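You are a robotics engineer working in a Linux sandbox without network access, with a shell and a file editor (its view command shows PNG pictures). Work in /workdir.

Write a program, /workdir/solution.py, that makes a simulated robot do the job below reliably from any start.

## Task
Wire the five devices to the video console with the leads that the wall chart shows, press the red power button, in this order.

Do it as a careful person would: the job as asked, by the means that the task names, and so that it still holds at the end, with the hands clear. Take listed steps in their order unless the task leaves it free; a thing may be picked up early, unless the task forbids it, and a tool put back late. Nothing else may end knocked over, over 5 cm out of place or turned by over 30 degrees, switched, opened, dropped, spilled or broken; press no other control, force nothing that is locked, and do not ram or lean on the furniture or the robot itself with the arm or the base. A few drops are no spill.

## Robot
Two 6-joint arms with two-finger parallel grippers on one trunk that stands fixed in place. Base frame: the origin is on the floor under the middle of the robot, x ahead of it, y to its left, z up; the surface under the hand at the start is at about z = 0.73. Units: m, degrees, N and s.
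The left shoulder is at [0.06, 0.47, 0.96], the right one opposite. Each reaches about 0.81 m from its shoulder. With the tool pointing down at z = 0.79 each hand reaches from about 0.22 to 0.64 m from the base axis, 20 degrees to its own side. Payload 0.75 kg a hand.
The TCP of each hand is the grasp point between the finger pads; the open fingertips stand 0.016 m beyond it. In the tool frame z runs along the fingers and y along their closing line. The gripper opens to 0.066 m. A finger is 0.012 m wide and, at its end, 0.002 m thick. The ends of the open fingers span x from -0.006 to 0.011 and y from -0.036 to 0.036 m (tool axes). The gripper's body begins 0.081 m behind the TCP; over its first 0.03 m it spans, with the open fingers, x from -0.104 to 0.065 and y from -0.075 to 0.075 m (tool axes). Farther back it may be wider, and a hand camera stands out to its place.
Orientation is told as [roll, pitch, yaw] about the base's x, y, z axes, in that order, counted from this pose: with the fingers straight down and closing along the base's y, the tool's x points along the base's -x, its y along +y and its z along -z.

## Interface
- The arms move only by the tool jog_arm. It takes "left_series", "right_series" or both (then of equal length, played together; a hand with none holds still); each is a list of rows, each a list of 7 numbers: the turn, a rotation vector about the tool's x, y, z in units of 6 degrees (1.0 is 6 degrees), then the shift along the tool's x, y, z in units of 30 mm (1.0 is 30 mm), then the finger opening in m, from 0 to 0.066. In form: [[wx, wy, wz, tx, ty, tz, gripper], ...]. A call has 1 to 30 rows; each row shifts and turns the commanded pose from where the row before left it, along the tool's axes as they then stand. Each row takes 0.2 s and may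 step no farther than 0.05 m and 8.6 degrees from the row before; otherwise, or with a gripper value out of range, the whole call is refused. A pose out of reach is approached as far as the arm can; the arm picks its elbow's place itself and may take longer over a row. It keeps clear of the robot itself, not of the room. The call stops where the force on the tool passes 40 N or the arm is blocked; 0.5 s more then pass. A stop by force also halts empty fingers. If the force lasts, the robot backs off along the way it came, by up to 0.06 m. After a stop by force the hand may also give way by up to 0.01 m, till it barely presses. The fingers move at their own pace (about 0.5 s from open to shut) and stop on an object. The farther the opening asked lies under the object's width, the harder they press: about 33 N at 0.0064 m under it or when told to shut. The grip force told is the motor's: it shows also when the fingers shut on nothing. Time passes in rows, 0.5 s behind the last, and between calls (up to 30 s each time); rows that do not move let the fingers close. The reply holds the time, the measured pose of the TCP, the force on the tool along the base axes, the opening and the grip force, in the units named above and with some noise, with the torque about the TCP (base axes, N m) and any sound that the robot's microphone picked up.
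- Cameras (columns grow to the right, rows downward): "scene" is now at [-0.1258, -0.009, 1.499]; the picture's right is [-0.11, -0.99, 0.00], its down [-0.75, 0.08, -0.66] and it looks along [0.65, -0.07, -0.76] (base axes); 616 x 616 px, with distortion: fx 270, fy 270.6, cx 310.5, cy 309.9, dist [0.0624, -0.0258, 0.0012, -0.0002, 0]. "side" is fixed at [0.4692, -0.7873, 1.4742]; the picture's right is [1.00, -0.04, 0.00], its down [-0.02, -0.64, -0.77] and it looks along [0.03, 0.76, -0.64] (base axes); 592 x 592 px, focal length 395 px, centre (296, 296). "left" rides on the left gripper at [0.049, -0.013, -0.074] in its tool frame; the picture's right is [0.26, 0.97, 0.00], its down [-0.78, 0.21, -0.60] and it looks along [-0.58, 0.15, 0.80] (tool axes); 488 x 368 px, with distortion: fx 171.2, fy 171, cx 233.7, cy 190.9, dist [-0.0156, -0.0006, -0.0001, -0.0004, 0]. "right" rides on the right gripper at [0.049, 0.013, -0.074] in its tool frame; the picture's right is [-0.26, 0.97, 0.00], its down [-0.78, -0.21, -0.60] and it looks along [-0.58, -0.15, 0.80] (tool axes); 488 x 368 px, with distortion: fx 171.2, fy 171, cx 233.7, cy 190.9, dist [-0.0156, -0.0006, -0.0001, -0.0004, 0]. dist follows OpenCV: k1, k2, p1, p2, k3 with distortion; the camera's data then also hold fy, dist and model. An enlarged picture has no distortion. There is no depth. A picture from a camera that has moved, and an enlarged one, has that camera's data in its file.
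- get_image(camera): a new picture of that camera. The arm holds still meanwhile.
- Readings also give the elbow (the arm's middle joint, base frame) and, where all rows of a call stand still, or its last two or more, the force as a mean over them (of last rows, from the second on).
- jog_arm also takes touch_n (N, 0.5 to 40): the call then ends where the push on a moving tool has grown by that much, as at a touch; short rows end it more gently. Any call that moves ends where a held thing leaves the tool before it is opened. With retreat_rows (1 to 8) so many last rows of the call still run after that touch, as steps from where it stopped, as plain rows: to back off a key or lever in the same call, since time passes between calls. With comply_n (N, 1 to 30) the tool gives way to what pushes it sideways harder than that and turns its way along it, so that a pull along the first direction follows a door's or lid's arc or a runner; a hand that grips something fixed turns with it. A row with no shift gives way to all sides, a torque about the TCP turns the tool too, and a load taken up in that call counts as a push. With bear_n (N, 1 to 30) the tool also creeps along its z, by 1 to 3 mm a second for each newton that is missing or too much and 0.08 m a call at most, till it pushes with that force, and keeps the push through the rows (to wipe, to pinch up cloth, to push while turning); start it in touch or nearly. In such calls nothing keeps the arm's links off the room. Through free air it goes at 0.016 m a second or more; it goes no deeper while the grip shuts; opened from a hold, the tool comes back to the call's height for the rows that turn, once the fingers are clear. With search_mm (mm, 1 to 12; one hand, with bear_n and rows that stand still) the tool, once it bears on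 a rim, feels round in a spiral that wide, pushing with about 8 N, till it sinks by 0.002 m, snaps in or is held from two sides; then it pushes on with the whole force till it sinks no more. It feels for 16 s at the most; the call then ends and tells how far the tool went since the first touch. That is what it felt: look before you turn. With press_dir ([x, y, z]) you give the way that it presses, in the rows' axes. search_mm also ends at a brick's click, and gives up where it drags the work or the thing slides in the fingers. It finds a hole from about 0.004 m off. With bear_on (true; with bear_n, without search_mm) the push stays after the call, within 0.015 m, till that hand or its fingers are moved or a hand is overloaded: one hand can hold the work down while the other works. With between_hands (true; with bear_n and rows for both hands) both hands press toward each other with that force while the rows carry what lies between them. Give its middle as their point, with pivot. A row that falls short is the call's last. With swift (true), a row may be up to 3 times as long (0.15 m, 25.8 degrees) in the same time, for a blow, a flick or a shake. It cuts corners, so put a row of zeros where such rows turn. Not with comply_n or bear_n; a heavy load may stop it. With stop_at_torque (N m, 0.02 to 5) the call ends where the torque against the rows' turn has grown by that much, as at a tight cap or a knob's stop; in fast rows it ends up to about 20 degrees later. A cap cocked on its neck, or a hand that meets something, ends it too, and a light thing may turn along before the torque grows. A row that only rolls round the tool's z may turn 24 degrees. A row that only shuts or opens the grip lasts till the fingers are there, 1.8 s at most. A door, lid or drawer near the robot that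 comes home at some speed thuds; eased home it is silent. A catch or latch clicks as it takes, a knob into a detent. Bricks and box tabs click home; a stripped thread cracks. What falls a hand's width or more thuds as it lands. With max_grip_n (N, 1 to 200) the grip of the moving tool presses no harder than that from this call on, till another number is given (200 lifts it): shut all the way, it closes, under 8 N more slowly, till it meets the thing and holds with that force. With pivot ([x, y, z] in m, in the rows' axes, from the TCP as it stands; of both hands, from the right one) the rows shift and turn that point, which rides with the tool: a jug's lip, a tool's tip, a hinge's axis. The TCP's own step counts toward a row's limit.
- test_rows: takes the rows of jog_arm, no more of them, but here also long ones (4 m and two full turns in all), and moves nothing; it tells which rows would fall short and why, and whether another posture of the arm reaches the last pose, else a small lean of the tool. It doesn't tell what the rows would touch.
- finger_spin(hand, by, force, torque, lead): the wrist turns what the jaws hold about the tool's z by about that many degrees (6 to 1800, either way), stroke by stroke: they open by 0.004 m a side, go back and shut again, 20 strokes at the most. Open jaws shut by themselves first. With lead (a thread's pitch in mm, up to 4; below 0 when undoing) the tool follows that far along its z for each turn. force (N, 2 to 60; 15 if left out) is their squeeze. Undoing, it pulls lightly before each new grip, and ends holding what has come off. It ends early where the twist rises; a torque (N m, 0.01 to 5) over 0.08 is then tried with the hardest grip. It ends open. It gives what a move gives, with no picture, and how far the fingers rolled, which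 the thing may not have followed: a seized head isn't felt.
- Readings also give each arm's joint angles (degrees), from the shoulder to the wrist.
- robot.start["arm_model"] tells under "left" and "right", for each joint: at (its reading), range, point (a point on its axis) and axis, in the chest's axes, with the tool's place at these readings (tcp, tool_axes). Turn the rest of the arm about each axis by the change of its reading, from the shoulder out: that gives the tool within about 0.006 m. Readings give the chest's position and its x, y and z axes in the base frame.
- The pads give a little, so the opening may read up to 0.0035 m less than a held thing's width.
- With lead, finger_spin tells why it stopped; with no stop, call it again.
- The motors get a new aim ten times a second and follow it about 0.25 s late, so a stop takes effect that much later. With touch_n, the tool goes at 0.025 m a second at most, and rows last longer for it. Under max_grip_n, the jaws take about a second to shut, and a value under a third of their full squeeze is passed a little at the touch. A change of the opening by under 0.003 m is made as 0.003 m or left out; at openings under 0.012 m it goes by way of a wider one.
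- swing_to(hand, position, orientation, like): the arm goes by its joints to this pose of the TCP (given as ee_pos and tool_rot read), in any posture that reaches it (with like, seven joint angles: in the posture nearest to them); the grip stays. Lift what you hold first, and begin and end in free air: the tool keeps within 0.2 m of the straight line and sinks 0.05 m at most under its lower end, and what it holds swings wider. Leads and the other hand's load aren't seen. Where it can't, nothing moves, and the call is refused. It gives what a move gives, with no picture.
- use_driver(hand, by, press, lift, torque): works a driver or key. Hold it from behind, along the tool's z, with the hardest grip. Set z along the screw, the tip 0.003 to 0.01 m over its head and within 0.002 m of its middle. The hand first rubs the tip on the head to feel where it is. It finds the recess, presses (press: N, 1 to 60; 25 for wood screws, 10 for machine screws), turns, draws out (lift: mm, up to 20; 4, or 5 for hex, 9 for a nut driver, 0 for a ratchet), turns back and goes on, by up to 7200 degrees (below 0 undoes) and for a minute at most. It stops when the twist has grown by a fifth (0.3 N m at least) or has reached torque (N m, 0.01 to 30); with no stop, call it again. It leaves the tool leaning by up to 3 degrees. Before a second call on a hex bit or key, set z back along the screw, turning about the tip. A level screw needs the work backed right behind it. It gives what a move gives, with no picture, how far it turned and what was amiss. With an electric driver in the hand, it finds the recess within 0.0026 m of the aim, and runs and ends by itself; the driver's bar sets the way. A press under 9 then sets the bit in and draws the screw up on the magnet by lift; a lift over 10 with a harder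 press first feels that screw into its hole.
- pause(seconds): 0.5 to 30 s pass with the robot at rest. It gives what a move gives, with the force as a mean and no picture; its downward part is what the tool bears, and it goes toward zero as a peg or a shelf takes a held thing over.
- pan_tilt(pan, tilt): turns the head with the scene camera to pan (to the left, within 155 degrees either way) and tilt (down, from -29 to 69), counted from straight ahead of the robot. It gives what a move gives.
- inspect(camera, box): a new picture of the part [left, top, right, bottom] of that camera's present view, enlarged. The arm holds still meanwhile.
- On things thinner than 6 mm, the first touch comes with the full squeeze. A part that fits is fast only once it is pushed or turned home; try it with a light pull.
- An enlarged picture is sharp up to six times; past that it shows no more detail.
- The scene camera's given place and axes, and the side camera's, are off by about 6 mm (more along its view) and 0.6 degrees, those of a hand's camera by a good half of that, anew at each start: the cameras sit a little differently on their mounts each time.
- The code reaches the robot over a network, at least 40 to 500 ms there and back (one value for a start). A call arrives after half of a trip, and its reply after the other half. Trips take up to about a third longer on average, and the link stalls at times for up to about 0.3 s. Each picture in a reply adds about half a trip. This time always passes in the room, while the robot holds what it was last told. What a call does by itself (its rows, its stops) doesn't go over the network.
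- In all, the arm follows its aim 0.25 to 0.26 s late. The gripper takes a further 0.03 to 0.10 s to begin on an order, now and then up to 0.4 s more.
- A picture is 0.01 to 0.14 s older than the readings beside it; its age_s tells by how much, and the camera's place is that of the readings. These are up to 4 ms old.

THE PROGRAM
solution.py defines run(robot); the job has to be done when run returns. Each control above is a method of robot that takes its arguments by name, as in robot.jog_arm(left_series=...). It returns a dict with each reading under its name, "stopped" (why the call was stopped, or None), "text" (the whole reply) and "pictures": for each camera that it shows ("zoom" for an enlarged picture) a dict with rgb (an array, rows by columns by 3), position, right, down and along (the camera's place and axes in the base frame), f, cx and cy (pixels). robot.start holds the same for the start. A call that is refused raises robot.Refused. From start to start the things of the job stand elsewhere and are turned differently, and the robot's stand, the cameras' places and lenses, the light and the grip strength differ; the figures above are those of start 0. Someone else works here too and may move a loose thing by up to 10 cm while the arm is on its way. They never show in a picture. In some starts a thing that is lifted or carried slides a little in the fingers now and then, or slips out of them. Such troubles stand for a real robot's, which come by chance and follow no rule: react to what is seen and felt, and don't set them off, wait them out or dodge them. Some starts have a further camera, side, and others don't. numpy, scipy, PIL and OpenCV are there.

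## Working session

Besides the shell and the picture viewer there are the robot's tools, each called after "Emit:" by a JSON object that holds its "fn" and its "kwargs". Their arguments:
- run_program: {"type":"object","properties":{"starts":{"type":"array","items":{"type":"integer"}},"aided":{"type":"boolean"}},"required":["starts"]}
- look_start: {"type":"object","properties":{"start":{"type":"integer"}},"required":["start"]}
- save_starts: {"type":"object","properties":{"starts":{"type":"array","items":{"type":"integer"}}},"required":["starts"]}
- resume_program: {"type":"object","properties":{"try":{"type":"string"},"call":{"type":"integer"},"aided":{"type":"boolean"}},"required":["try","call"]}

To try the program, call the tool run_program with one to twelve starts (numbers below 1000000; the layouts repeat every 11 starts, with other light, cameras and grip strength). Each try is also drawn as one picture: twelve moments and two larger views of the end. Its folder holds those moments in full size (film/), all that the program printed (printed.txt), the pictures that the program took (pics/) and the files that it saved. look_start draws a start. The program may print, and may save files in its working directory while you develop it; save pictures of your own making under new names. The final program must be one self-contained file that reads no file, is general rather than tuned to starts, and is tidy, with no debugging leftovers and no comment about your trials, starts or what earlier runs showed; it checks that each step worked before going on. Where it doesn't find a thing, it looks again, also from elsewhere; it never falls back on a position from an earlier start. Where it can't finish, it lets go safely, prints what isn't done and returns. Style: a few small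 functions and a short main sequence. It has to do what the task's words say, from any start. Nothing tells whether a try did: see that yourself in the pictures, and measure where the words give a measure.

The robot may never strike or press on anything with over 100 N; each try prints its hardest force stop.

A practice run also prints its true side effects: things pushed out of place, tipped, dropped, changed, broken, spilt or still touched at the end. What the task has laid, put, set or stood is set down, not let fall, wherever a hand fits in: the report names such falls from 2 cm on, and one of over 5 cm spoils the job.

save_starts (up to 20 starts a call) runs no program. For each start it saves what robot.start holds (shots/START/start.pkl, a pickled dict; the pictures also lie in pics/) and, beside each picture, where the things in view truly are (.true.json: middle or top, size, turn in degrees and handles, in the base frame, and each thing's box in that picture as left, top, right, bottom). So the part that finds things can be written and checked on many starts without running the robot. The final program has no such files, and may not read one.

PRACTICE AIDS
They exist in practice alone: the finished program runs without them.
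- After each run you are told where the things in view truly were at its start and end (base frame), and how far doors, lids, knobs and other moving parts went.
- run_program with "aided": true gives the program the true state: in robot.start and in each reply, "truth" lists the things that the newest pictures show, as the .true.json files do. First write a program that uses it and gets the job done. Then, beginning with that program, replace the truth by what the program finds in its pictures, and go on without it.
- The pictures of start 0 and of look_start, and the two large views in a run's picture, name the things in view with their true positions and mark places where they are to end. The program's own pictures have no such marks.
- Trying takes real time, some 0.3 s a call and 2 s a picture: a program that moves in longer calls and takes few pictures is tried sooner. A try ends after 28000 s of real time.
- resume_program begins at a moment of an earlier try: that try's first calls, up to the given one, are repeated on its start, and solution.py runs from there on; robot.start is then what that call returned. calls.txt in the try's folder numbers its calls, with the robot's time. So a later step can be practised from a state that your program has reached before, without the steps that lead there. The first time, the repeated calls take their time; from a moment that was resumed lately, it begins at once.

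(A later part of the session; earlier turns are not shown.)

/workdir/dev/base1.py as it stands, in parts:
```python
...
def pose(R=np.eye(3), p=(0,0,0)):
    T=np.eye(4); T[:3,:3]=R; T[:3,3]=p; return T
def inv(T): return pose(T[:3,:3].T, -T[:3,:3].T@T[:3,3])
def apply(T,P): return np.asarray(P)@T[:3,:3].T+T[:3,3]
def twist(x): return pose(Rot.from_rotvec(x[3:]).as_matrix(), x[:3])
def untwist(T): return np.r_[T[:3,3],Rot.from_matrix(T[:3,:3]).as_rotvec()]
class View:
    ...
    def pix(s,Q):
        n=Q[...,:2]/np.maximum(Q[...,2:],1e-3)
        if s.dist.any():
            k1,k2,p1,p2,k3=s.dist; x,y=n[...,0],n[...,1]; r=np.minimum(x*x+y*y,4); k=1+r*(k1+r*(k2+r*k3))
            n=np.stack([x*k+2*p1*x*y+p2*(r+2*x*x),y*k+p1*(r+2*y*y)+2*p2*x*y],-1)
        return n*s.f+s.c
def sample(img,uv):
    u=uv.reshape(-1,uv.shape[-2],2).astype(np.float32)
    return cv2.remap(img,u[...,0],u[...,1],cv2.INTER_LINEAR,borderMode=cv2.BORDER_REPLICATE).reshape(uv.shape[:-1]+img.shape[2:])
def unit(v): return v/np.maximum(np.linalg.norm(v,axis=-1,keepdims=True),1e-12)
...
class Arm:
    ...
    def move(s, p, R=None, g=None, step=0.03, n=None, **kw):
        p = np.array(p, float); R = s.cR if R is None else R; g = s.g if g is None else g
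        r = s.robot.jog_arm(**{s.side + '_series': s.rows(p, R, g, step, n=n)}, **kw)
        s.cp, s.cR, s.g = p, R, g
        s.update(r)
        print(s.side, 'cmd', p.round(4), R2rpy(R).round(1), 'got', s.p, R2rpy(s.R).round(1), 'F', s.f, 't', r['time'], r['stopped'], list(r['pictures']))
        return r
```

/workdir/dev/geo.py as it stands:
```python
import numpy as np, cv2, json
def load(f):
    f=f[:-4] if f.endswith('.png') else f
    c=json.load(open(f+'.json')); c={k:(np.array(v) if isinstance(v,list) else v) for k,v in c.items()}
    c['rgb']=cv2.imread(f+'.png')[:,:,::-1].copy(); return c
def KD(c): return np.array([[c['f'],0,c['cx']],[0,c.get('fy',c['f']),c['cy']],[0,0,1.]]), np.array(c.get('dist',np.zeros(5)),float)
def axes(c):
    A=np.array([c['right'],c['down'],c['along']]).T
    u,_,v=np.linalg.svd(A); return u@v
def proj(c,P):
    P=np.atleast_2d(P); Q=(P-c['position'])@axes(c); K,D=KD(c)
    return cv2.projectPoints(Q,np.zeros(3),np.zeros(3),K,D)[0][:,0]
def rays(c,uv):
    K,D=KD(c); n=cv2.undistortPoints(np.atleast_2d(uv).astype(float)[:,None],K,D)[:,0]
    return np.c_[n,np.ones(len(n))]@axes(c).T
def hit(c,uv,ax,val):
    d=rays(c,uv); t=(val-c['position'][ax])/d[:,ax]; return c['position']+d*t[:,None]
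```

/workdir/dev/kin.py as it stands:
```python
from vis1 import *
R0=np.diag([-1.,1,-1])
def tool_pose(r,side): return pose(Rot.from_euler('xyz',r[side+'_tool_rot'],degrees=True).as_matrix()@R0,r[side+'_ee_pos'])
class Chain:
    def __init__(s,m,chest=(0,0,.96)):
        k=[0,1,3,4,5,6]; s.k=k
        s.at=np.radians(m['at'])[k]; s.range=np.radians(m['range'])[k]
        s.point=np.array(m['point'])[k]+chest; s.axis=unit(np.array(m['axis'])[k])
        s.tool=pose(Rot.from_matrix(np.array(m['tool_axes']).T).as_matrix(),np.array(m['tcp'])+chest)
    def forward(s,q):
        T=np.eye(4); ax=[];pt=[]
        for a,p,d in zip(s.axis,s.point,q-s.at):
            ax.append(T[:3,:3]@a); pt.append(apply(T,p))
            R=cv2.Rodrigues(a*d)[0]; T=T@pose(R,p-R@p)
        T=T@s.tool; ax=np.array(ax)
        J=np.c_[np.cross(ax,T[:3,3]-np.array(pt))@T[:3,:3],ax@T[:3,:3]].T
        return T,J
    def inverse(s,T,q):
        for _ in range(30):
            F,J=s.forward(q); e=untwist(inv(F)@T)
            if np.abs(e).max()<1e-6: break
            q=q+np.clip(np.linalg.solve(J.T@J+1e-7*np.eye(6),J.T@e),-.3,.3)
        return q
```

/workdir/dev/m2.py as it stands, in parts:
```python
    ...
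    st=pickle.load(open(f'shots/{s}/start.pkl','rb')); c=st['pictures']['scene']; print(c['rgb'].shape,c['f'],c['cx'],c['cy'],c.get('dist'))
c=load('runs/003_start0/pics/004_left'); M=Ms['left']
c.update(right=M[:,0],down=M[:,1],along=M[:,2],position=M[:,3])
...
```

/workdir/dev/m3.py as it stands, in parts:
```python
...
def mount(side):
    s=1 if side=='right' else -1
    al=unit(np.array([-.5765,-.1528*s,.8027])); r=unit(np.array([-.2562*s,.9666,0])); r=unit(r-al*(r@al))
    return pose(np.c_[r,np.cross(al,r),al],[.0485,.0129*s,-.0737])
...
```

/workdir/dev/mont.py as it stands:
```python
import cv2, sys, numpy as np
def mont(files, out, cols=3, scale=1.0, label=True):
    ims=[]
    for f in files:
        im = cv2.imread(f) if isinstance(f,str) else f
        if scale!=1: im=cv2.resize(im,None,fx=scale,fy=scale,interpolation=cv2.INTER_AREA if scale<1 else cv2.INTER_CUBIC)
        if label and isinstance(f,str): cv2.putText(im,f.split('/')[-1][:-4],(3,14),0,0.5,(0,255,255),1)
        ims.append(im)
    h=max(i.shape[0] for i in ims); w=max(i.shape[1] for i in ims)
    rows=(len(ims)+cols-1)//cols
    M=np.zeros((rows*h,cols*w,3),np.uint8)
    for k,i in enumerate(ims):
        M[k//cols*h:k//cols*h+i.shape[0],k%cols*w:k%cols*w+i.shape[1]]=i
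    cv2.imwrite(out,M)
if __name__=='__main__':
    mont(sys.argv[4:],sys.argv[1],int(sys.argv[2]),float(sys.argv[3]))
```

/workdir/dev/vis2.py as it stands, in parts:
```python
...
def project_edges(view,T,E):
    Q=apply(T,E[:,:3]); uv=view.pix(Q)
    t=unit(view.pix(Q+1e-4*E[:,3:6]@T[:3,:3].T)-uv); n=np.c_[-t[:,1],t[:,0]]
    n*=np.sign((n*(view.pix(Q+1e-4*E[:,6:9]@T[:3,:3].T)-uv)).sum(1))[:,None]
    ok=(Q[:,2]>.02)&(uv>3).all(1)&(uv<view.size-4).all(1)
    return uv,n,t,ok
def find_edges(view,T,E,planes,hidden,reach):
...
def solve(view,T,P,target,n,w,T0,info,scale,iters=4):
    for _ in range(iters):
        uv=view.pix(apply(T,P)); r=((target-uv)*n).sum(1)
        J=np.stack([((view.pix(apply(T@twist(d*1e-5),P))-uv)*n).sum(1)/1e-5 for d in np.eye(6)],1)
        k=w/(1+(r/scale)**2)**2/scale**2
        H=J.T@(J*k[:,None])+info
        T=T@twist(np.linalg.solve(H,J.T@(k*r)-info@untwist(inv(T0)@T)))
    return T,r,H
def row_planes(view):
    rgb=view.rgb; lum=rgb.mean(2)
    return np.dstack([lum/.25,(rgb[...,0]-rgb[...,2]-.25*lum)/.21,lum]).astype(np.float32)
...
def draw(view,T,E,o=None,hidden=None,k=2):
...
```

View /workdir/tmp/a.png

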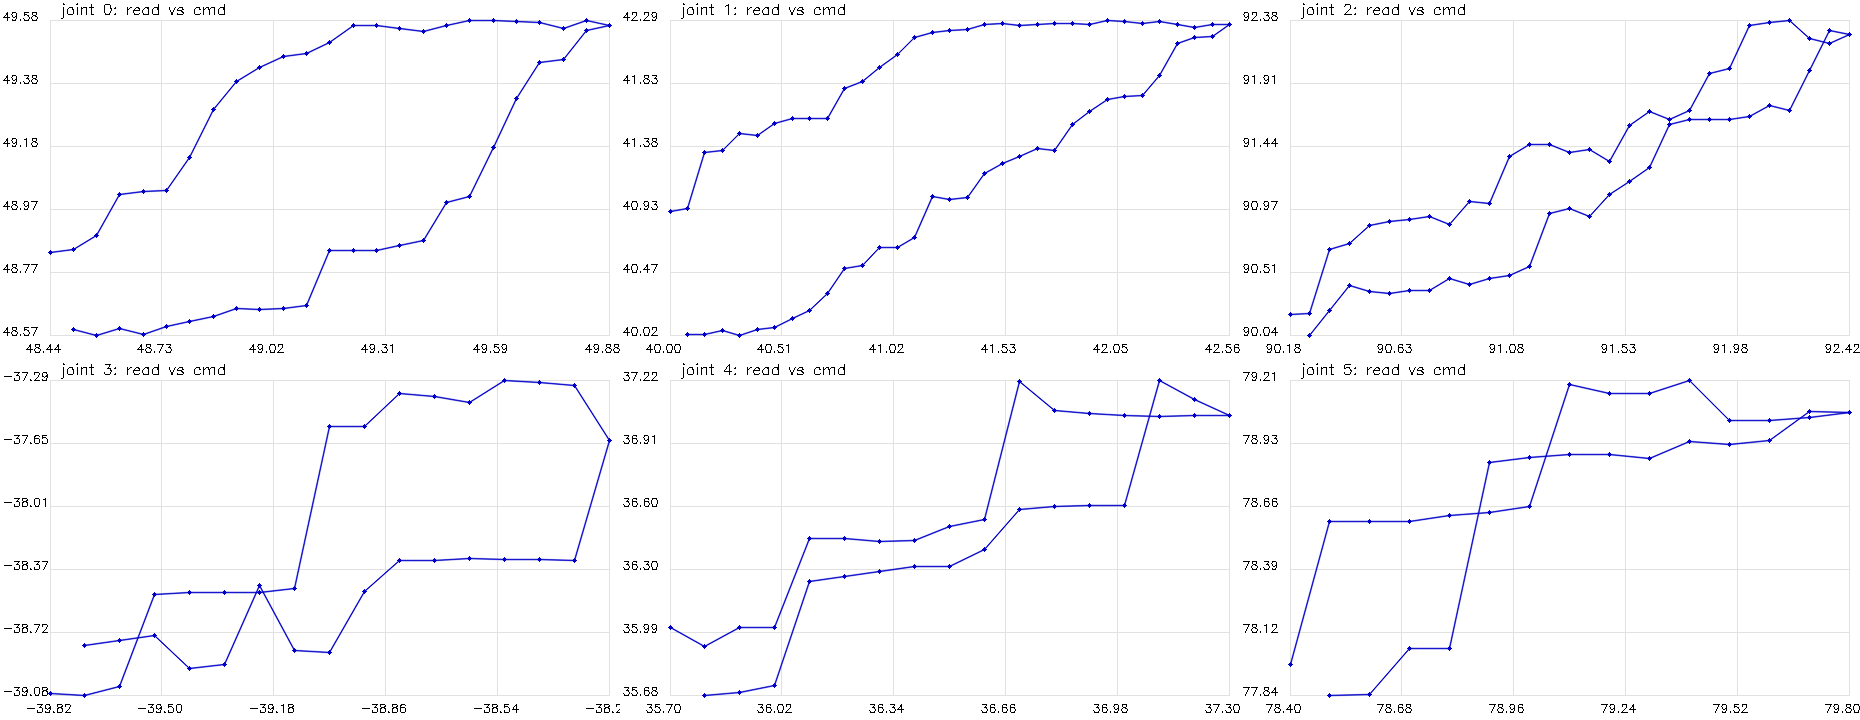

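```bash
cd /workdir; python3 - <<'EOF'
import pickle,numpy as np
np.set_printoptions(precision=2,suppress=True,linewidth=200,floatmode='fixed',sign=' ')
log=pickle.load(open('runs/006_start0/log.pkl','rb'))
for j in (4,5):
    L=[l for l in log if l[0]==j]
    for l in L: print(j,'%.2f'%np.degrees(l[1][j]-L[0][1][j]),np.degrees(l[2]-L[0][2]),(l[3]-L[0][3])*1000)
EOF
```

```text
4 0.00 [ 0.00  0.00  0.00  0.00  0.00  0.00] [ 0.00  0.00  0.00]
4 0.10 [-0.01 -0.00 -0.02  0.02  0.01 -0.03] [ 0.10  0.00  0.10]
4 0.20 [ 0.01  0.01 -0.06  0.05  0.05 -0.05] [ 0.10 -0.20  0.20]
4 0.30 [ 0.00 -0.04  0.08  0.11  0.55 -0.16] [-0.80  2.10 -0.30]
4 0.40 [ 0.00 -0.03  0.04  0.14  0.58 -0.20] [-0.70  2.00 -0.20]
4 0.50 [ 0.01 -0.04  0.01  0.16  0.60 -0.21] [-0.70  1.90 -0.10]
4 0.60 [ 0.01 -0.03 -0.03  0.19  0.63 -0.25] [-0.60  1.80  0.00]
4 0.70 [ 0.01 -0.03 -0.03  0.19  0.63 -0.25] [-0.60  1.80  0.00]
4 0.80 [-0.01 -0.03 -0.02  0.15  0.71 -0.24] [-0.50  2.30  0.00]
4 0.90 [ 0.02 -0.05  0.02  0.06  0.91 -0.12] [-0.80  2.90  0.00]
4 1.00 [ 0.03 -0.04 -0.00  0.06  0.92 -0.13] [-0.80  2.80  0.00]
4 1.10 [ 0.02 -0.03 -0.02  0.07  0.92 -0.15] [-0.70  2.80  0.00]
4 1.20 [ 0.02 -0.03 -0.02  0.07  0.92 -0.15] [-0.70  2.80  0.00]
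4 1.30 [-0.01 -0.02 -0.09  0.26  1.54 -0.43] [-1.00  4.70 -0.10]
4 1.40 [ 0.01  0.00 -0.18 -0.13  1.44 -0.12] [ 0.00  4.00  0.60]
4 1.50 [ 0.03 -0.01 -0.15 -0.30  1.36  0.13] [ 0.10  3.80  0.70]
4 1.40 [ 0.03 -0.01 -0.15 -0.30  1.36  0.13] [ 0.10  3.80  0.70]
4 1.30 [ 0.04 -0.02 -0.13 -0.31  1.36  0.15] [ 0.00  3.80  0.70]
4 1.20 [ 0.03 -0.01 -0.15 -0.30  1.36  0.13] [ 0.10  3.80  0.70]
4 1.10 [ 0.04  0.00 -0.17 -0.29  1.38  0.12] [ 0.10  3.70  0.70]
4 1.00 [ 0.03 -0.00 -0.19 -0.27  1.39  0.09] [ 0.20  3.70  0.80]
4 0.90 [ 0.03 -0.00 -0.22 -0.11  1.53 -0.06] [ 0.00  4.00  0.80]
4 0.80 [ 0.01 -0.03 -0.07  0.15  0.86 -0.24] [-0.50  2.40  0.20]
4 0.70 [ 0.04 -0.04 -0.07 -0.33  0.82  0.18] [ 0.20  2.20  0.80]
4 0.60 [ 0.02 -0.05 -0.06 -0.32  0.75  0.24] [ 0.30  2.20  0.80]
4 0.50 [ 0.03 -0.06 -0.04 -0.33  0.75  0.26] [ 0.20  2.20  0.80]
4 0.40 [ 0.04 -0.05 -0.06 -0.32  0.76  0.25] [ 0.20  2.10  0.80]
4 0.30 [ 0.04 -0.05 -0.06 -0.32  0.76  0.25] [ 0.20  2.10  0.80]
4 0.20 [ 0.05 -0.03 -0.09  0.19  0.33 -0.15] [-0.40  0.20  0.40]
4 0.10 [ 0.05 -0.03 -0.09  0.19  0.33 -0.15] [-0.40  0.20  0.40]
4 0.00 [ 0.02 -0.05 -0.06  0.39  0.24 -0.51] [-0.60  0.10  0.30]
4 -0.10 [ 0.03 -0.02 -0.13  0.06  0.33 -0.25] [ 0.10  0.20  0.70]
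5 0.00 [ 0.00  0.00  0.00  0.00  0.00  0.00] [ 0.00  0.00  0.00]
5 0.10 [ 0.00 -0.00  0.00 -0.00 -0.00  0.00] [ 0.00  0.00  0.00]
5 0.20 [ 0.04 -0.01  0.04 -0.20 -0.03  0.20] [ 0.00 -0.10  0.10]
5 0.30 [ 0.04 -0.01  0.04 -0.20 -0.03  0.20] [ 0.00 -0.10  0.10]
5 0.40 [-0.01 -0.01 -0.01 -0.41 -0.24  1.01] [ 1.00 -0.70  0.70]
5 0.50 [ 0.00 -0.02  0.01 -0.42 -0.25  1.03] [ 0.90 -0.70  0.70]
5 0.60 [ 0.00 -0.01  0.01 -0.43 -0.26  1.04] [ 0.90 -0.70  0.60]
5 0.70 [ 0.00 -0.01  0.01 -0.43 -0.26  1.04] [ 0.90 -0.70  0.60]
5 0.80 [ 0.01 -0.01 -0.02 -0.41 -0.23  1.02] [ 0.90 -0.80  0.70]
5 0.90 [ 0.01  0.02 -0.08 -0.40 -0.16  1.10] [ 1.00 -0.80  0.70]
5 1.00 [ 0.01 -0.00 -0.01 -0.15 -0.58  1.08] [ 0.60 -2.00  0.40]
5 1.10 [ 0.00  0.00  0.02 -0.17 -0.60  1.10] [ 0.60 -1.90  0.30]
5 1.20 [-0.00  0.02 -0.06 -0.04 -0.29  1.23] [ 0.50 -1.20  0.30]
5 1.30 [-0.01 -0.00 -0.01  0.09 -0.25  1.22] [ 0.10 -0.90  0.10]
5 1.20 [-0.01  0.02 -0.05  0.11 -0.23  1.20] [ 0.20 -1.00  0.10]
5 1.10 [-0.01  0.00 -0.05  0.12 -0.23  1.19] [ 0.20 -1.00  0.20]
5 1.00 [-0.01  0.00 -0.05  0.12 -0.23  1.19] [ 0.20 -1.00  0.20]
5 0.90 [ 0.00 -0.03  0.06 -0.38 -0.59  1.36] [ 0.80 -1.60  0.50]
5 0.80 [ 0.01  0.01  0.01 -0.21 -0.50  1.30] [ 0.60 -1.60  0.30]
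5 0.70 [ 0.01  0.01  0.01 -0.21 -0.50  1.30] [ 0.60 -1.60  0.30]
5 0.60 [ 0.01 -0.00  0.05 -0.24 -0.52  1.34] [ 0.50 -1.50  0.20]
5 0.50 [ 0.02 -0.04  0.08 -0.10 -0.34  0.81] [ 0.00 -1.00  0.20]
5 0.40 [ 0.02 -0.02  0.03 -0.08 -0.32  0.79] [ 0.10 -1.10  0.20]
5 0.30 [ 0.02 -0.03  0.04 -0.07 -0.31  0.78] [ 0.10 -1.10  0.30]
5 0.20 [ 0.02 -0.01 -0.01 -0.05 -0.30  0.75] [ 0.20 -1.20  0.30]
5 0.10 [ 0.02 -0.01 -0.01 -0.05 -0.30  0.75] [ 0.20 -1.20  0.30]
5 0.00 [ 0.02 -0.01 -0.01 -0.05 -0.30  0.75] [ 0.20 -1.20  0.30]
5 -0.10 [-0.01 -0.04  0.07  0.05 -0.22  0.13] [-0.10 -0.50  0.10]
```

```bash
cd /workdir; cat > dev/m7.py <<'EOF'
import sys; sys.path.insert(0,'dev')
from m3 import *
from kin import *
np.set_printoptions(precision=2,suppress=True,linewidth=200,floatmode='fixed',sign=' ')
for st in (0,3,6):
    am,log=pickle.load(open(f'runs/005_start{st}/log.pkl','rb')); out=pickle.load(open(f'tmp/err{st}.pkl','rb'))
    for tags in (('step0','step1','step2'),('wide',)):
      for side in('left','right'):
        tau=[];lead=[]
        for d,o in zip(log,out):
            if d['side']!=side or d['tag'] not in tags: continue
            c=Chain(am[side]); F,J=c.forward(o['qr']); R=F[:3,:3]
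            w=np.r_[R.T@d['r'][side+'_force'],R.T@d['r'][side+'_ft_torque']]
            tau.append(-J.T@w); lead.append(np.degrees(o['qc']-o['qr']))
        if not tau: continue
        tau=np.array(tau);lead=np.array(lead)
        print(st,side,tags[0],' '.join('k=%.2f b=%.2f r=%.2f |'%(*np.polyfit(lead[:,j],tau[:,j],1),np.corrcoef(lead[:,j],tau[:,j])[0,1]) for j in range(6)))
EOF
python3 dev/m7.py
```

```text
0 left step0 k=0.44 b=0.01 r=0.35 | k=0.19 b=-0.02 r=0.30 | k=1.25 b=-0.42 r=0.82 | k=-0.15 b=-0.09 r=-0.26 | k=-0.56 b=-0.01 r=-0.20 | k=0.02 b=-0.01 r=0.30 |
0 left wide k=0.34 b=-0.05 r=0.50 | k=0.24 b=0.02 r=0.53 | k=0.72 b=-0.03 r=0.62 | k=-0.05 b=-0.04 r=-0.38 | k=-0.08 b=0.09 r=-0.08 | k=0.02 b=-0.02 r=0.49 |
0 right wide k=0.42 b=0.01 r=0.47 | k=0.10 b=-0.10 r=0.20 | k=0.87 b=-0.21 r=0.79 | k=-0.03 b=0.02 r=-0.16 | k=0.49 b=0.08 r=0.31 | k=0.01 b=0.01 r=0.19 |
3 left step0 k=-0.02 b=-0.09 r=-0.01 | k=0.16 b=0.05 r=0.26 | k=1.32 b=-0.40 r=0.87 | k=-0.31 b=-0.21 r=-0.56 | k=-0.86 b=-0.12 r=-0.38 | k=0.04 b=-0.02 r=0.50 |
3 left wide k=0.45 b=0.01 r=0.45 | k=0.20 b=-0.15 r=0.53 | k=0.78 b=-0.00 r=0.81 | k=-0.01 b=-0.01 r=-0.05 | k=-0.12 b=0.07 r=-0.10 | k=0.00 b=-0.01 r=0.05 |
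3 right wide k=0.04 b=0.00 r=0.03 | k=0.09 b=-0.03 r=0.28 | k=0.90 b=-0.12 r=0.82 | k=0.03 b=-0.04 r=0.15 | k=0.62 b=0.05 r=0.42 | k=0.03 b=0.01 r=0.59 |
6 left step0 k=0.14 b=0.00 r=0.11 | k=0.13 b=-0.00 r=0.19 | k=1.23 b=-0.44 r=0.87 | k=-0.10 b=-0.03 r=-0.25 | k=-0.83 b=-0.19 r=-0.30 | k=0.03 b=-0.01 r=0.38 |
6 left wide k=0.15 b=-0.00 r=0.16 | k=0.20 b=-0.14 r=0.41 | k=0.82 b=-0.06 r=0.87 | k=-0.07 b=-0.02 r=-0.51 | k=-0.07 b=0.04 r=-0.07 | k=0.02 b=-0.01 r=0.51 |
6 right wide k=-0.09 b=0.12 r=-0.08 | k=0.34 b=0.01 r=0.74 | k=0.85 b=-0.22 r=0.91 | k=0.05 b=-0.02 r=0.27 | k=0.17 b=0.05 r=0.13 | k=0.02 b=0.02 r=0.42 |
```

```bash
cd /workdir; cat > dev/m8.py <<'EOF'
import sys; sys.path.insert(0,'dev')
from m3 import *
np.set_printoptions(precision=2,suppress=True,linewidth=200,floatmode='fixed',sign=' ')
# finger edges: A (tip, rear), B (tip, front), C (up the front inner edge), D (up the rear outer edge), A2 (outer tip corner)
def edges(x,op):
    A=np.array([.006,x[0],.016]); B=np.array([x[1],x[0],x[2]]); C=np.array([x[3],x[4],-.02]); A2=np.array([.006,x[5],x[6]]); D=np.array([x[7],x[8],-.015]); E=[]
    for sg in(-1,1):
        f=lambda P:(P+[0,op/2,0])*[1,sg,1]
        def seg(a,b,side,n,tag):
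            a,b=f(a),f(b); P=a+(b-a)*np.linspace(.15,.9,n)[:,None]
            return np.c_[P,np.tile(np.r_[unit(b-a),np.array(side)*[1,sg,1],0,tag],(n,1))]
        E+=[seg(A,B,[0,-1,0],8,0),seg(B,C,[0,-1,0],16,1),seg(A2,D,[1,0,1],16,2)]
    return np.vstack(E)
items=[]
for st in (0,3,6):
    am,log=pickle.load(open(f'runs/005_start{st}/log.pkl','rb'))
    for side in('left','right'):
        items.append([inv(mount(side))@pose(p=(0,0,.002)),[(View(d['pic']),.0659) for d in log if d['side']==side and d['tag']=='wide'][:8],side,st])
items[0][1]+=[(View(load('runs/003_start0/pics/'+f)),o) for f,o in(('008_zoom',.0448),('010_zoom',.0448),('006_left',.0448))]
for st in (1,2,4,5,7,8,9,10):
    s=pickle.load(open(f'shots/{st}/start.pkl','rb'))
    for side in('left','right'): items.append([inv(mount(side)),[(View(s['pictures'][side]),.0659)],side,st])
x=np.array([0,-.005,.014,-.019,.003,.0015,.016,.012,.016]); x0=x.copy()
for it,reach in enumerate([12,10,8,6,5,4,3,3,3,3]):
    N=len(x)+6*len(items); H=np.zeros((N,N)); b=np.zeros(N); tot=[]
    H[:9,:9]=np.eye(9)/.004**2; b[:9]=(x0-x)/.004**2
    for k,(T,grp,side,st) in enumerate(items):
        sl=slice(9+6*k,15+6*k); pi=1/np.r_[[.002]*3,[.004]*3]**2; H[sl,sl]+=np.diag(pi); b[sl]-=pi*untwist(T@mount(side))
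        for v,op in grp:
            E=edges(x,op); dE=[(edges(x+1e-7*d,op)[:,:3]-E[:,:3])/1e-7 for d in np.eye(len(x))]
            q,n,peak,ok=find_edges(v,T,E,row_planes(v),np.zeros(v.rgb.shape[:2],np.uint8),reach*(v.f[0]/171)**.5); w=np.clip(peak-1,0,1)/len(grp)**.5
            P=E[:,:3]; uv=v.pix(apply(T,P)); r=((q-uv)*n).sum(1); J=np.zeros((len(E),N))
            if it>1:
              for j,d in enumerate(dE): J[:,j]=((v.pix(apply(T,P+d*1e-6))-uv)*n).sum(1)/1e-6
            for j,d in enumerate(np.eye(6)): J[:,9+6*k+j]=((v.pix(apply(twist(d*1e-6)@T,P))-uv)*n).sum(1)/1e-6
            sc=max(reach/3,.5); kk=w/(1+(r/sc)**2)**2
            H+=J.T@(J*kk[:,None]); b+=J.T@(kk*r); tot.append(r[w>.1])
    d=np.linalg.solve(H,b); x=x+d[:9]
    for k,i in enumerate(items): i[0]=twist(d[9+6*k:15+6*k])@i[0]
    print(x*1000,np.median(np.abs(np.concatenate(tot))).round(3))
for T,g,side,st in items: e=untwist(mount(side)@T); print(st,side,e[:3]*1e3,np.degrees(e[3:]))
mont([draw(g[0][0],T,edges(x,g[0][1]))[230:530,150:750] for T,g,side,st in items[:9]],'tmp/a.png',3)
EOF
python3 dev/m8.py
```

```text
[  0.00  -5.00  14.00 -19.00   3.00   1.50  16.00  12.00  16.00] 3.749
[  0.00  -5.00  14.00 -19.00   3.00   1.50  16.00  12.00  16.00] 0.828
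[ -0.17  -1.31  15.35 -15.09   3.71  -0.01  24.85  14.20  16.91] 0.65
[ -0.21  -1.22  15.94 -14.67   3.62   0.85  24.35  14.44  16.53] 0.135
[ -0.21  -1.20  15.97 -14.63   3.62   0.59  24.69  14.47  16.51] 0.102
[ -0.21  -1.19  15.97 -14.62   3.63   0.63  24.68  14.48  16.52] 0.1
[ -0.20  -1.18  15.97 -14.61   3.65   0.66  24.68  14.49  16.53] 0.099
[ -0.19  -1.18  15.97 -14.61   3.66   0.67  24.69  14.49  16.54] 0.099
[ -0.19  -1.18  15.97 -14.61   3.66   0.68  24.69  14.49  16.55] 0.099
[ -0.18  -1.17  15.97 -14.61   3.66   0.69  24.69  14.49  16.57] 0.099
0 left [-3.49 -1.83  3.67] [ 0.03 -0.07 -0.12]
0 right [-0.61  1.31  3.61] [ 0.12  0.13 -0.21]
3 left [ 1.03 -0.10  3.89] [ 0.04  0.04 -0.18]
3 right [-2.66 -2.52  0.28] [-0.02 -0.06  0.13]
6 left [-1.18  2.96  1.18] [-0.07 -0.04  0.08]
6 right [ 0.22  2.30  0.31] [-0.10 -0.02 -0.04]
1 left [ 4.65 -0.81 -1.05] [ 0.15  0.06 -0.30]
1 right [ 0.38 -0.54  3.39] [ 0.00  0.05 -0.01]
2 left [-1.05  0.80  0.65] [-0.04  0.01  0.02]
2 right [-1.29 -0.39  0.48] [-0.18  0.00  0.14]
4 left [ 1.66  2.97 -0.62] [-0.09  0.06  0.04]
4 right [ 4.76  0.89 -4.96] [ 0.04  0.09 -0.13]
5 left [-0.14  2.02 -6.29] [-0.15 -0.12  0.09]
5 right [ 4.42 -0.66  1.59] [-0.04  0.15  0.10]
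7 left [ 2.53 -1.66 -4.04] [-0.10 -0.03  0.15]
7 right [ 2.88 -1.53 -2.73] [ 0.13  0.03 -0.21]
8 left [ 0.43 -0.05 -6.17] [-0.09 -0.10  0.05]
8 right [-1.38  1.22 -0.26] [-0.09 -0.04  0.08]
9 left [-1.21 -3.35 -1.58] [-0.03 -0.01  0.23]
9 right [ 4.90 -0.00  1.99] [ 0.05  0.11 -0.02]
10 left [-1.77  3.43  4.51] [ 0.10  0.05 -0.28]
10 right [ 0.53  1.79  2.18] [-0.04 -0.01 -0.08]
```

View /workdir/tmp/a.png

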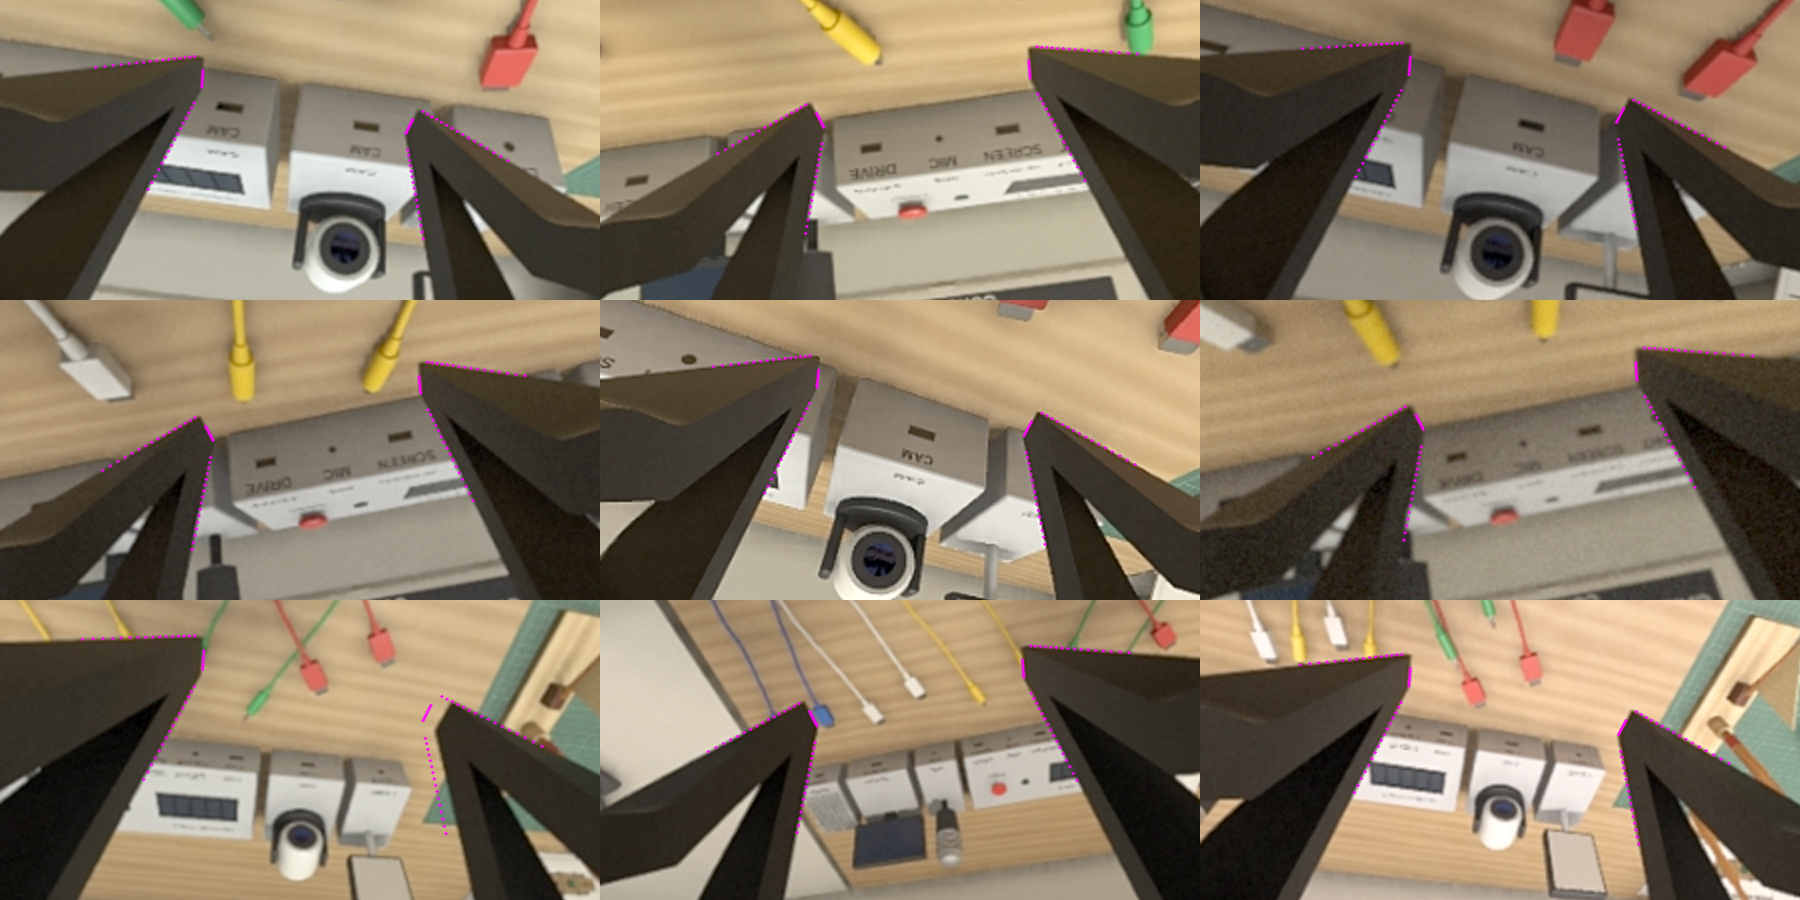

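```bash
cd /workdir; cat > dev/vis3.py <<'EOF'
from vis2 import *
def ball():
    lat,lon=np.meshgrid(np.radians(np.arange(0,91,15)),np.radians(np.arange(0,91,15)))
    return np.unique(np.stack([np.sin(lat),np.cos(lat)*np.cos(lon),np.cos(lat)*np.sin(lon)],-1).reshape(-1,3).round(9),axis=0)
def rounded_box(x0,x1,w,h,r):
    c=ball()*r+[(x1-x0)/2-r,w/2-r,h/2-r]
    return np.vstack([c*[a,b,d] for a in(-1,1) for b in(-1,1) for d in(-1,1)])+[(x0+x1)/2,0,0]
def turned(profile):
    a=np.arange(48)*np.pi/24
    return np.vstack([np.c_[0*a+x,r*np.cos(a),r*np.sin(a)] for x,r in profile])
def rounded_rod(x0,x1,d,r):
    a=np.radians([0,22,45,68,90])
    return turned([(x+s*r*(np.sin(t)-1),d/2+r*(np.cos(t)-1)) for x,s in((x0,-1),(x1,1)) for t in a])
def plug_parts(flat,x):
    w,h,L,r,rl,r0,r1=x
    body=rounded_box(-L,0,w,h,r) if flat else rounded_rod(-L,0,w,r)
    return [body,turned([(-L,r0),(-L-rl,r1)])]
def outline(view,T,parts,step=3):
    """rows: part, i, j, fraction"""
    uvs=[view.pix(apply(T,P)) for P in parts]; hulls=[cv2.convexHull(u.astype(np.float32),returnPoints=False)[:,0] for u in uvs]
    out=[]
    for k,(uv,h) in enumerate(zip(uvs,hulls)):
        h2=np.roll(h,-1); s=np.r_[0,np.cumsum(np.linalg.norm(uv[h2]-uv[h],axis=1))]
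        at=np.arange(0,s[-1],max(step,s[-1]/150)); e=np.searchsorted(s,at,'right')-1; f=(at-s[e])/(s[e+1]-s[e]); i,j=h[e],h2[e]
        p=uv[i]+(uv[j]-uv[i])*f[:,None]; keep=np.ones(len(p),bool)
        for m,(u2,h3) in enumerate(zip(uvs,hulls)):
            if m!=k: c=u2[h3].astype(np.float32); keep&=[cv2.pointPolygonTest(c,tuple(map(float,a)),True)<-2 for a in p]
        out.append(np.c_[0*f+k,i,j,f][keep])
    return np.vstack(out)
def outline_edges(parts,O):
    E=[]
    for k,P in enumerate(parts):
        o=O[O[:,0]==k]; a,b=P[o[:,1].astype(int)],P[o[:,2].astype(int)]; X=a+(b-a)*o[:,3:]
        E.append(np.c_[X,unit(b-a),unit(P.mean(0)-X),0*o[:,0],o[:,0]])
    return np.vstack(E)
def chroma(rgb): return rgb/(rgb.sum(-1,keepdims=True)+15)
def find_edges2(view,T,E,planes,hidden,reach):
    uv,n,t,ok=project_edges(view,T,E); r=np.arange(len(E))
    s=np.arange(-reach-3,reach+3.1,.5); path=uv[:,None]+s[:,None]*n[:,None]
    prof=sum(sample(planes,path+k*t[:,None]) for k in(-1,0,1))[r,:,E[:,9].astype(int)]/3
    rgb=sum(sample(view.rgb,path+k*t[:,None]) for k in(-1,0,1))
    g=prof[:,6:]-prof[:,:-6]; d=rgb[:,5:-1]-rgb[:,1:-5]; s=s[3:-3]
    hid=sample(hidden,path)>0; hid=hid[:,6:]|hid[:,:-6]; g[hid]=0
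    j=(g*(1-.4*(s/reach)**2)).argmax(1); peak=g[r,j]
    step=(d*unit(d[r,j])[:,None]).sum(2)*(np.abs(s-s[j][:,None])<=3)
    w=np.clip(step-.5*step.max(1,keepdims=True),0,None)
    off=(w*s).sum(1)/np.maximum(w.sum(1),1e-9)
    ok&=~hid[:,len(s)//2]
    return uv+off[:,None]*n,n,np.where(ok&(np.abs(s[j])<reach),peak,0),ok
def plugness(view,col):
    c=chroma(cv2.GaussianBlur(view.rgb,(0,0),.6)); r,g,b=c[...,0],c[...,1],c[...,2]
    return {'red':(r-g-.1)/.3,'green':(g-r+.05)/.25,'blue':(b-r+.1)/.3,'yellow':(g-b-.1)/.2,'white':(b-r+.22)/.15}[col][...,None].repeat(2,2).astype(np.float32)
EOF
cat > dev/m9.py <<'EOF'
import sys; sys.path.insert(0,'dev')
from m3 import *
from vis3 import *
np.set_printoptions(precision=2,suppress=True,linewidth=200,floatmode='fixed',sign=' ')
ba=dict(pickle.load(open('tmp/ba.pkl','rb'))); P4='runs/004_start0/pics/'
sets={'red':(1,[.02,.011],(.48,.237,.7355),15,[('014_left','015'),('024_left','025'),('010_left','011')]),
'green':(0,[.012,.012],None,31,[('017_left','018',(.437,.134,.736)),('021_left','022',(.473,.072,.736))]),
'white':(1,[.016,.01],(.416,-.196,.735),28,[('040_right','041'),('051_right','052')]),
'yellow':(0,[.012,.012],(.446,-.073,.736),26,[('044_right','045'),('047_right','048')])}
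ims=[]
for col,(flat,wh,c,yaw,pics) in sets.items():
    x=np.r_[wh,.028,.0012,.010,.0036,.0026]; items=[]
    for p in pics:
        v=View(load(P4+p[1]+'_zoom')); cc=p[2] if len(p)>2 else c
        T=ba[P4+p[0]+'.png']@inv(W)@pose(Rot.from_euler('z',yaw,degrees=True).as_matrix(),cc)@pose(p=(.014,0,0))
        pl=plugness(v,col); m=cv2.morphologyEx((pl[...,0]>.6).astype(np.uint8),cv2.MORPH_OPEN,np.ones((27,27),np.uint8))
        k,l,st,ce=cv2.connectedComponentsWithStats(m); q=apply(T,[-.014,0,0]); uv=v.pix(q); j=1+np.linalg.norm(ce[1:]-uv,axis=1).argmin()
        T=pose(p=np.r_[(ce[j]-uv)/v.f*q[2],0])@T
        items.append([T,v,pl,T.copy()])
    for it,reach in enumerate([20,15,10,8,6,5,4,4,4,4,4,4]):
        N=7+6*len(items); H=np.diag(np.r_[1e14,[1e4]*6,np.zeros(N-7)]); b=np.zeros(N); tot=[];vis=[]
        for k,(T,v,pl,T0) in enumerate(items):
            parts=plug_parts(flat,x); O=outline(v,T,parts); E=outline_edges(parts,O)
            dE=[(outline_edges(plug_parts(flat,x+1e-7*d),O)[:,:3]-E[:,:3])/1e-7 for d in np.eye(7)]
            q,n,peak,ok=find_edges2(v,T,E,pl,np.zeros(v.rgb.shape[:2],np.uint8),reach); w=np.clip(peak*4-.5,0,1)
            P=E[:,:3]; uv=v.pix(apply(T,P)); r=((q-uv)*n).sum(1); J=np.zeros((len(E),N))
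            if it>2:
              for j,d in enumerate(dE): J[:,j]=((v.pix(apply(T,P+d*1e-6))-uv)*n).sum(1)/1e-6
            for j,d in enumerate(np.eye(6)): J[:,7+6*k+j]=((v.pix(apply(T@twist(d*1e-6),P))-uv)*n).sum(1)/1e-6
            sl=slice(7+6*k,13+6*k); pi=1/np.r_[[.01]*3,.005,.005,.1]**2; H[sl,sl]+=np.diag(pi); b[sl]-=pi*untwist(inv(T0)@T)
            sc=max(reach/4,.7); kk=w/(1+(r/sc)**2)**2
            H+=J.T@(J*kk[:,None]); b+=J.T@(kk*r); tot.append(r[w>.1]); vis.append((v,T,E,(q,n,w,ok,r)))
        d=np.linalg.solve(H,b); x=x+d[:7]
        for k,i in enumerate(items): i[0]=i[0]@twist(d[7+6*k:13+6*k])
    print(col,x*1000,np.median(np.abs(np.concatenate(tot))).round(3))
    for T,v,pl,T0 in items: e=untwist(inv(T0)@T); print('    ',e[:3]*1e3,np.degrees(e[3:]))
    for v,T,E,o in vis[:2]:
        im=draw(v,T,E,o,k=2); cx,cy=(v.pix(apply(T,[-.01,0,0]))*2).astype(int)
        for d in np.arange(0,.0161,.002): cv2.circle(im,tuple((v.pix(apply(T,[d,0,0]))*2+.5).astype(int)),2,(255,255,0),-1)
        im=cv2.copyMakeBorder(im,300,300,300,300,0); ims.append(im[cy+30:cy+570,cx+50:cx+550])
    pickle.dump((x,[(i[0],i[1]) for i in items]),open(f'tmp/plug_{col}.pkl','wb'))
mont(ims,'tmp/a.png',4,.85)
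EOF
python3 dev/m9.py
```

```text
red [ 20.00  11.00  28.28   1.55   9.91   4.01   2.77] 0.19
     [ 2.76  0.76 -9.38] [ 0.19 -0.01  0.31]
     [ 2.64 -4.21 -2.71] [ 0.08  0.41  1.24]
     [ 2.43  0.18 -6.76] [-0.02 -0.08 -0.41]
green [ 12.00  12.00  28.13   0.58  10.44   4.08   2.82] 0.12
     [ 6.07  0.51 -6.96] [-0.00  0.04 -0.05]
     [ 3.42 -2.82 -1.75] [ 0.00 -0.05 -0.26]
white [ 16.00   9.72  28.13   1.73   9.75   3.89   2.73] 0.165
     [ 3.09 -0.04 -5.95] [-0.03 -0.02  0.43]
     [-0.35 -1.25 -1.56] [ 0.01 -0.21  4.15]
yellow [ 12.00  12.00  28.28   1.04  11.24   4.00   2.58] 0.246
     [ 5.83 -0.54 -4.27] [ 0.01 -0.01 -0.71]
     [ 3.63  0.03  1.27] [ 0.01  0.00 -0.29]
```

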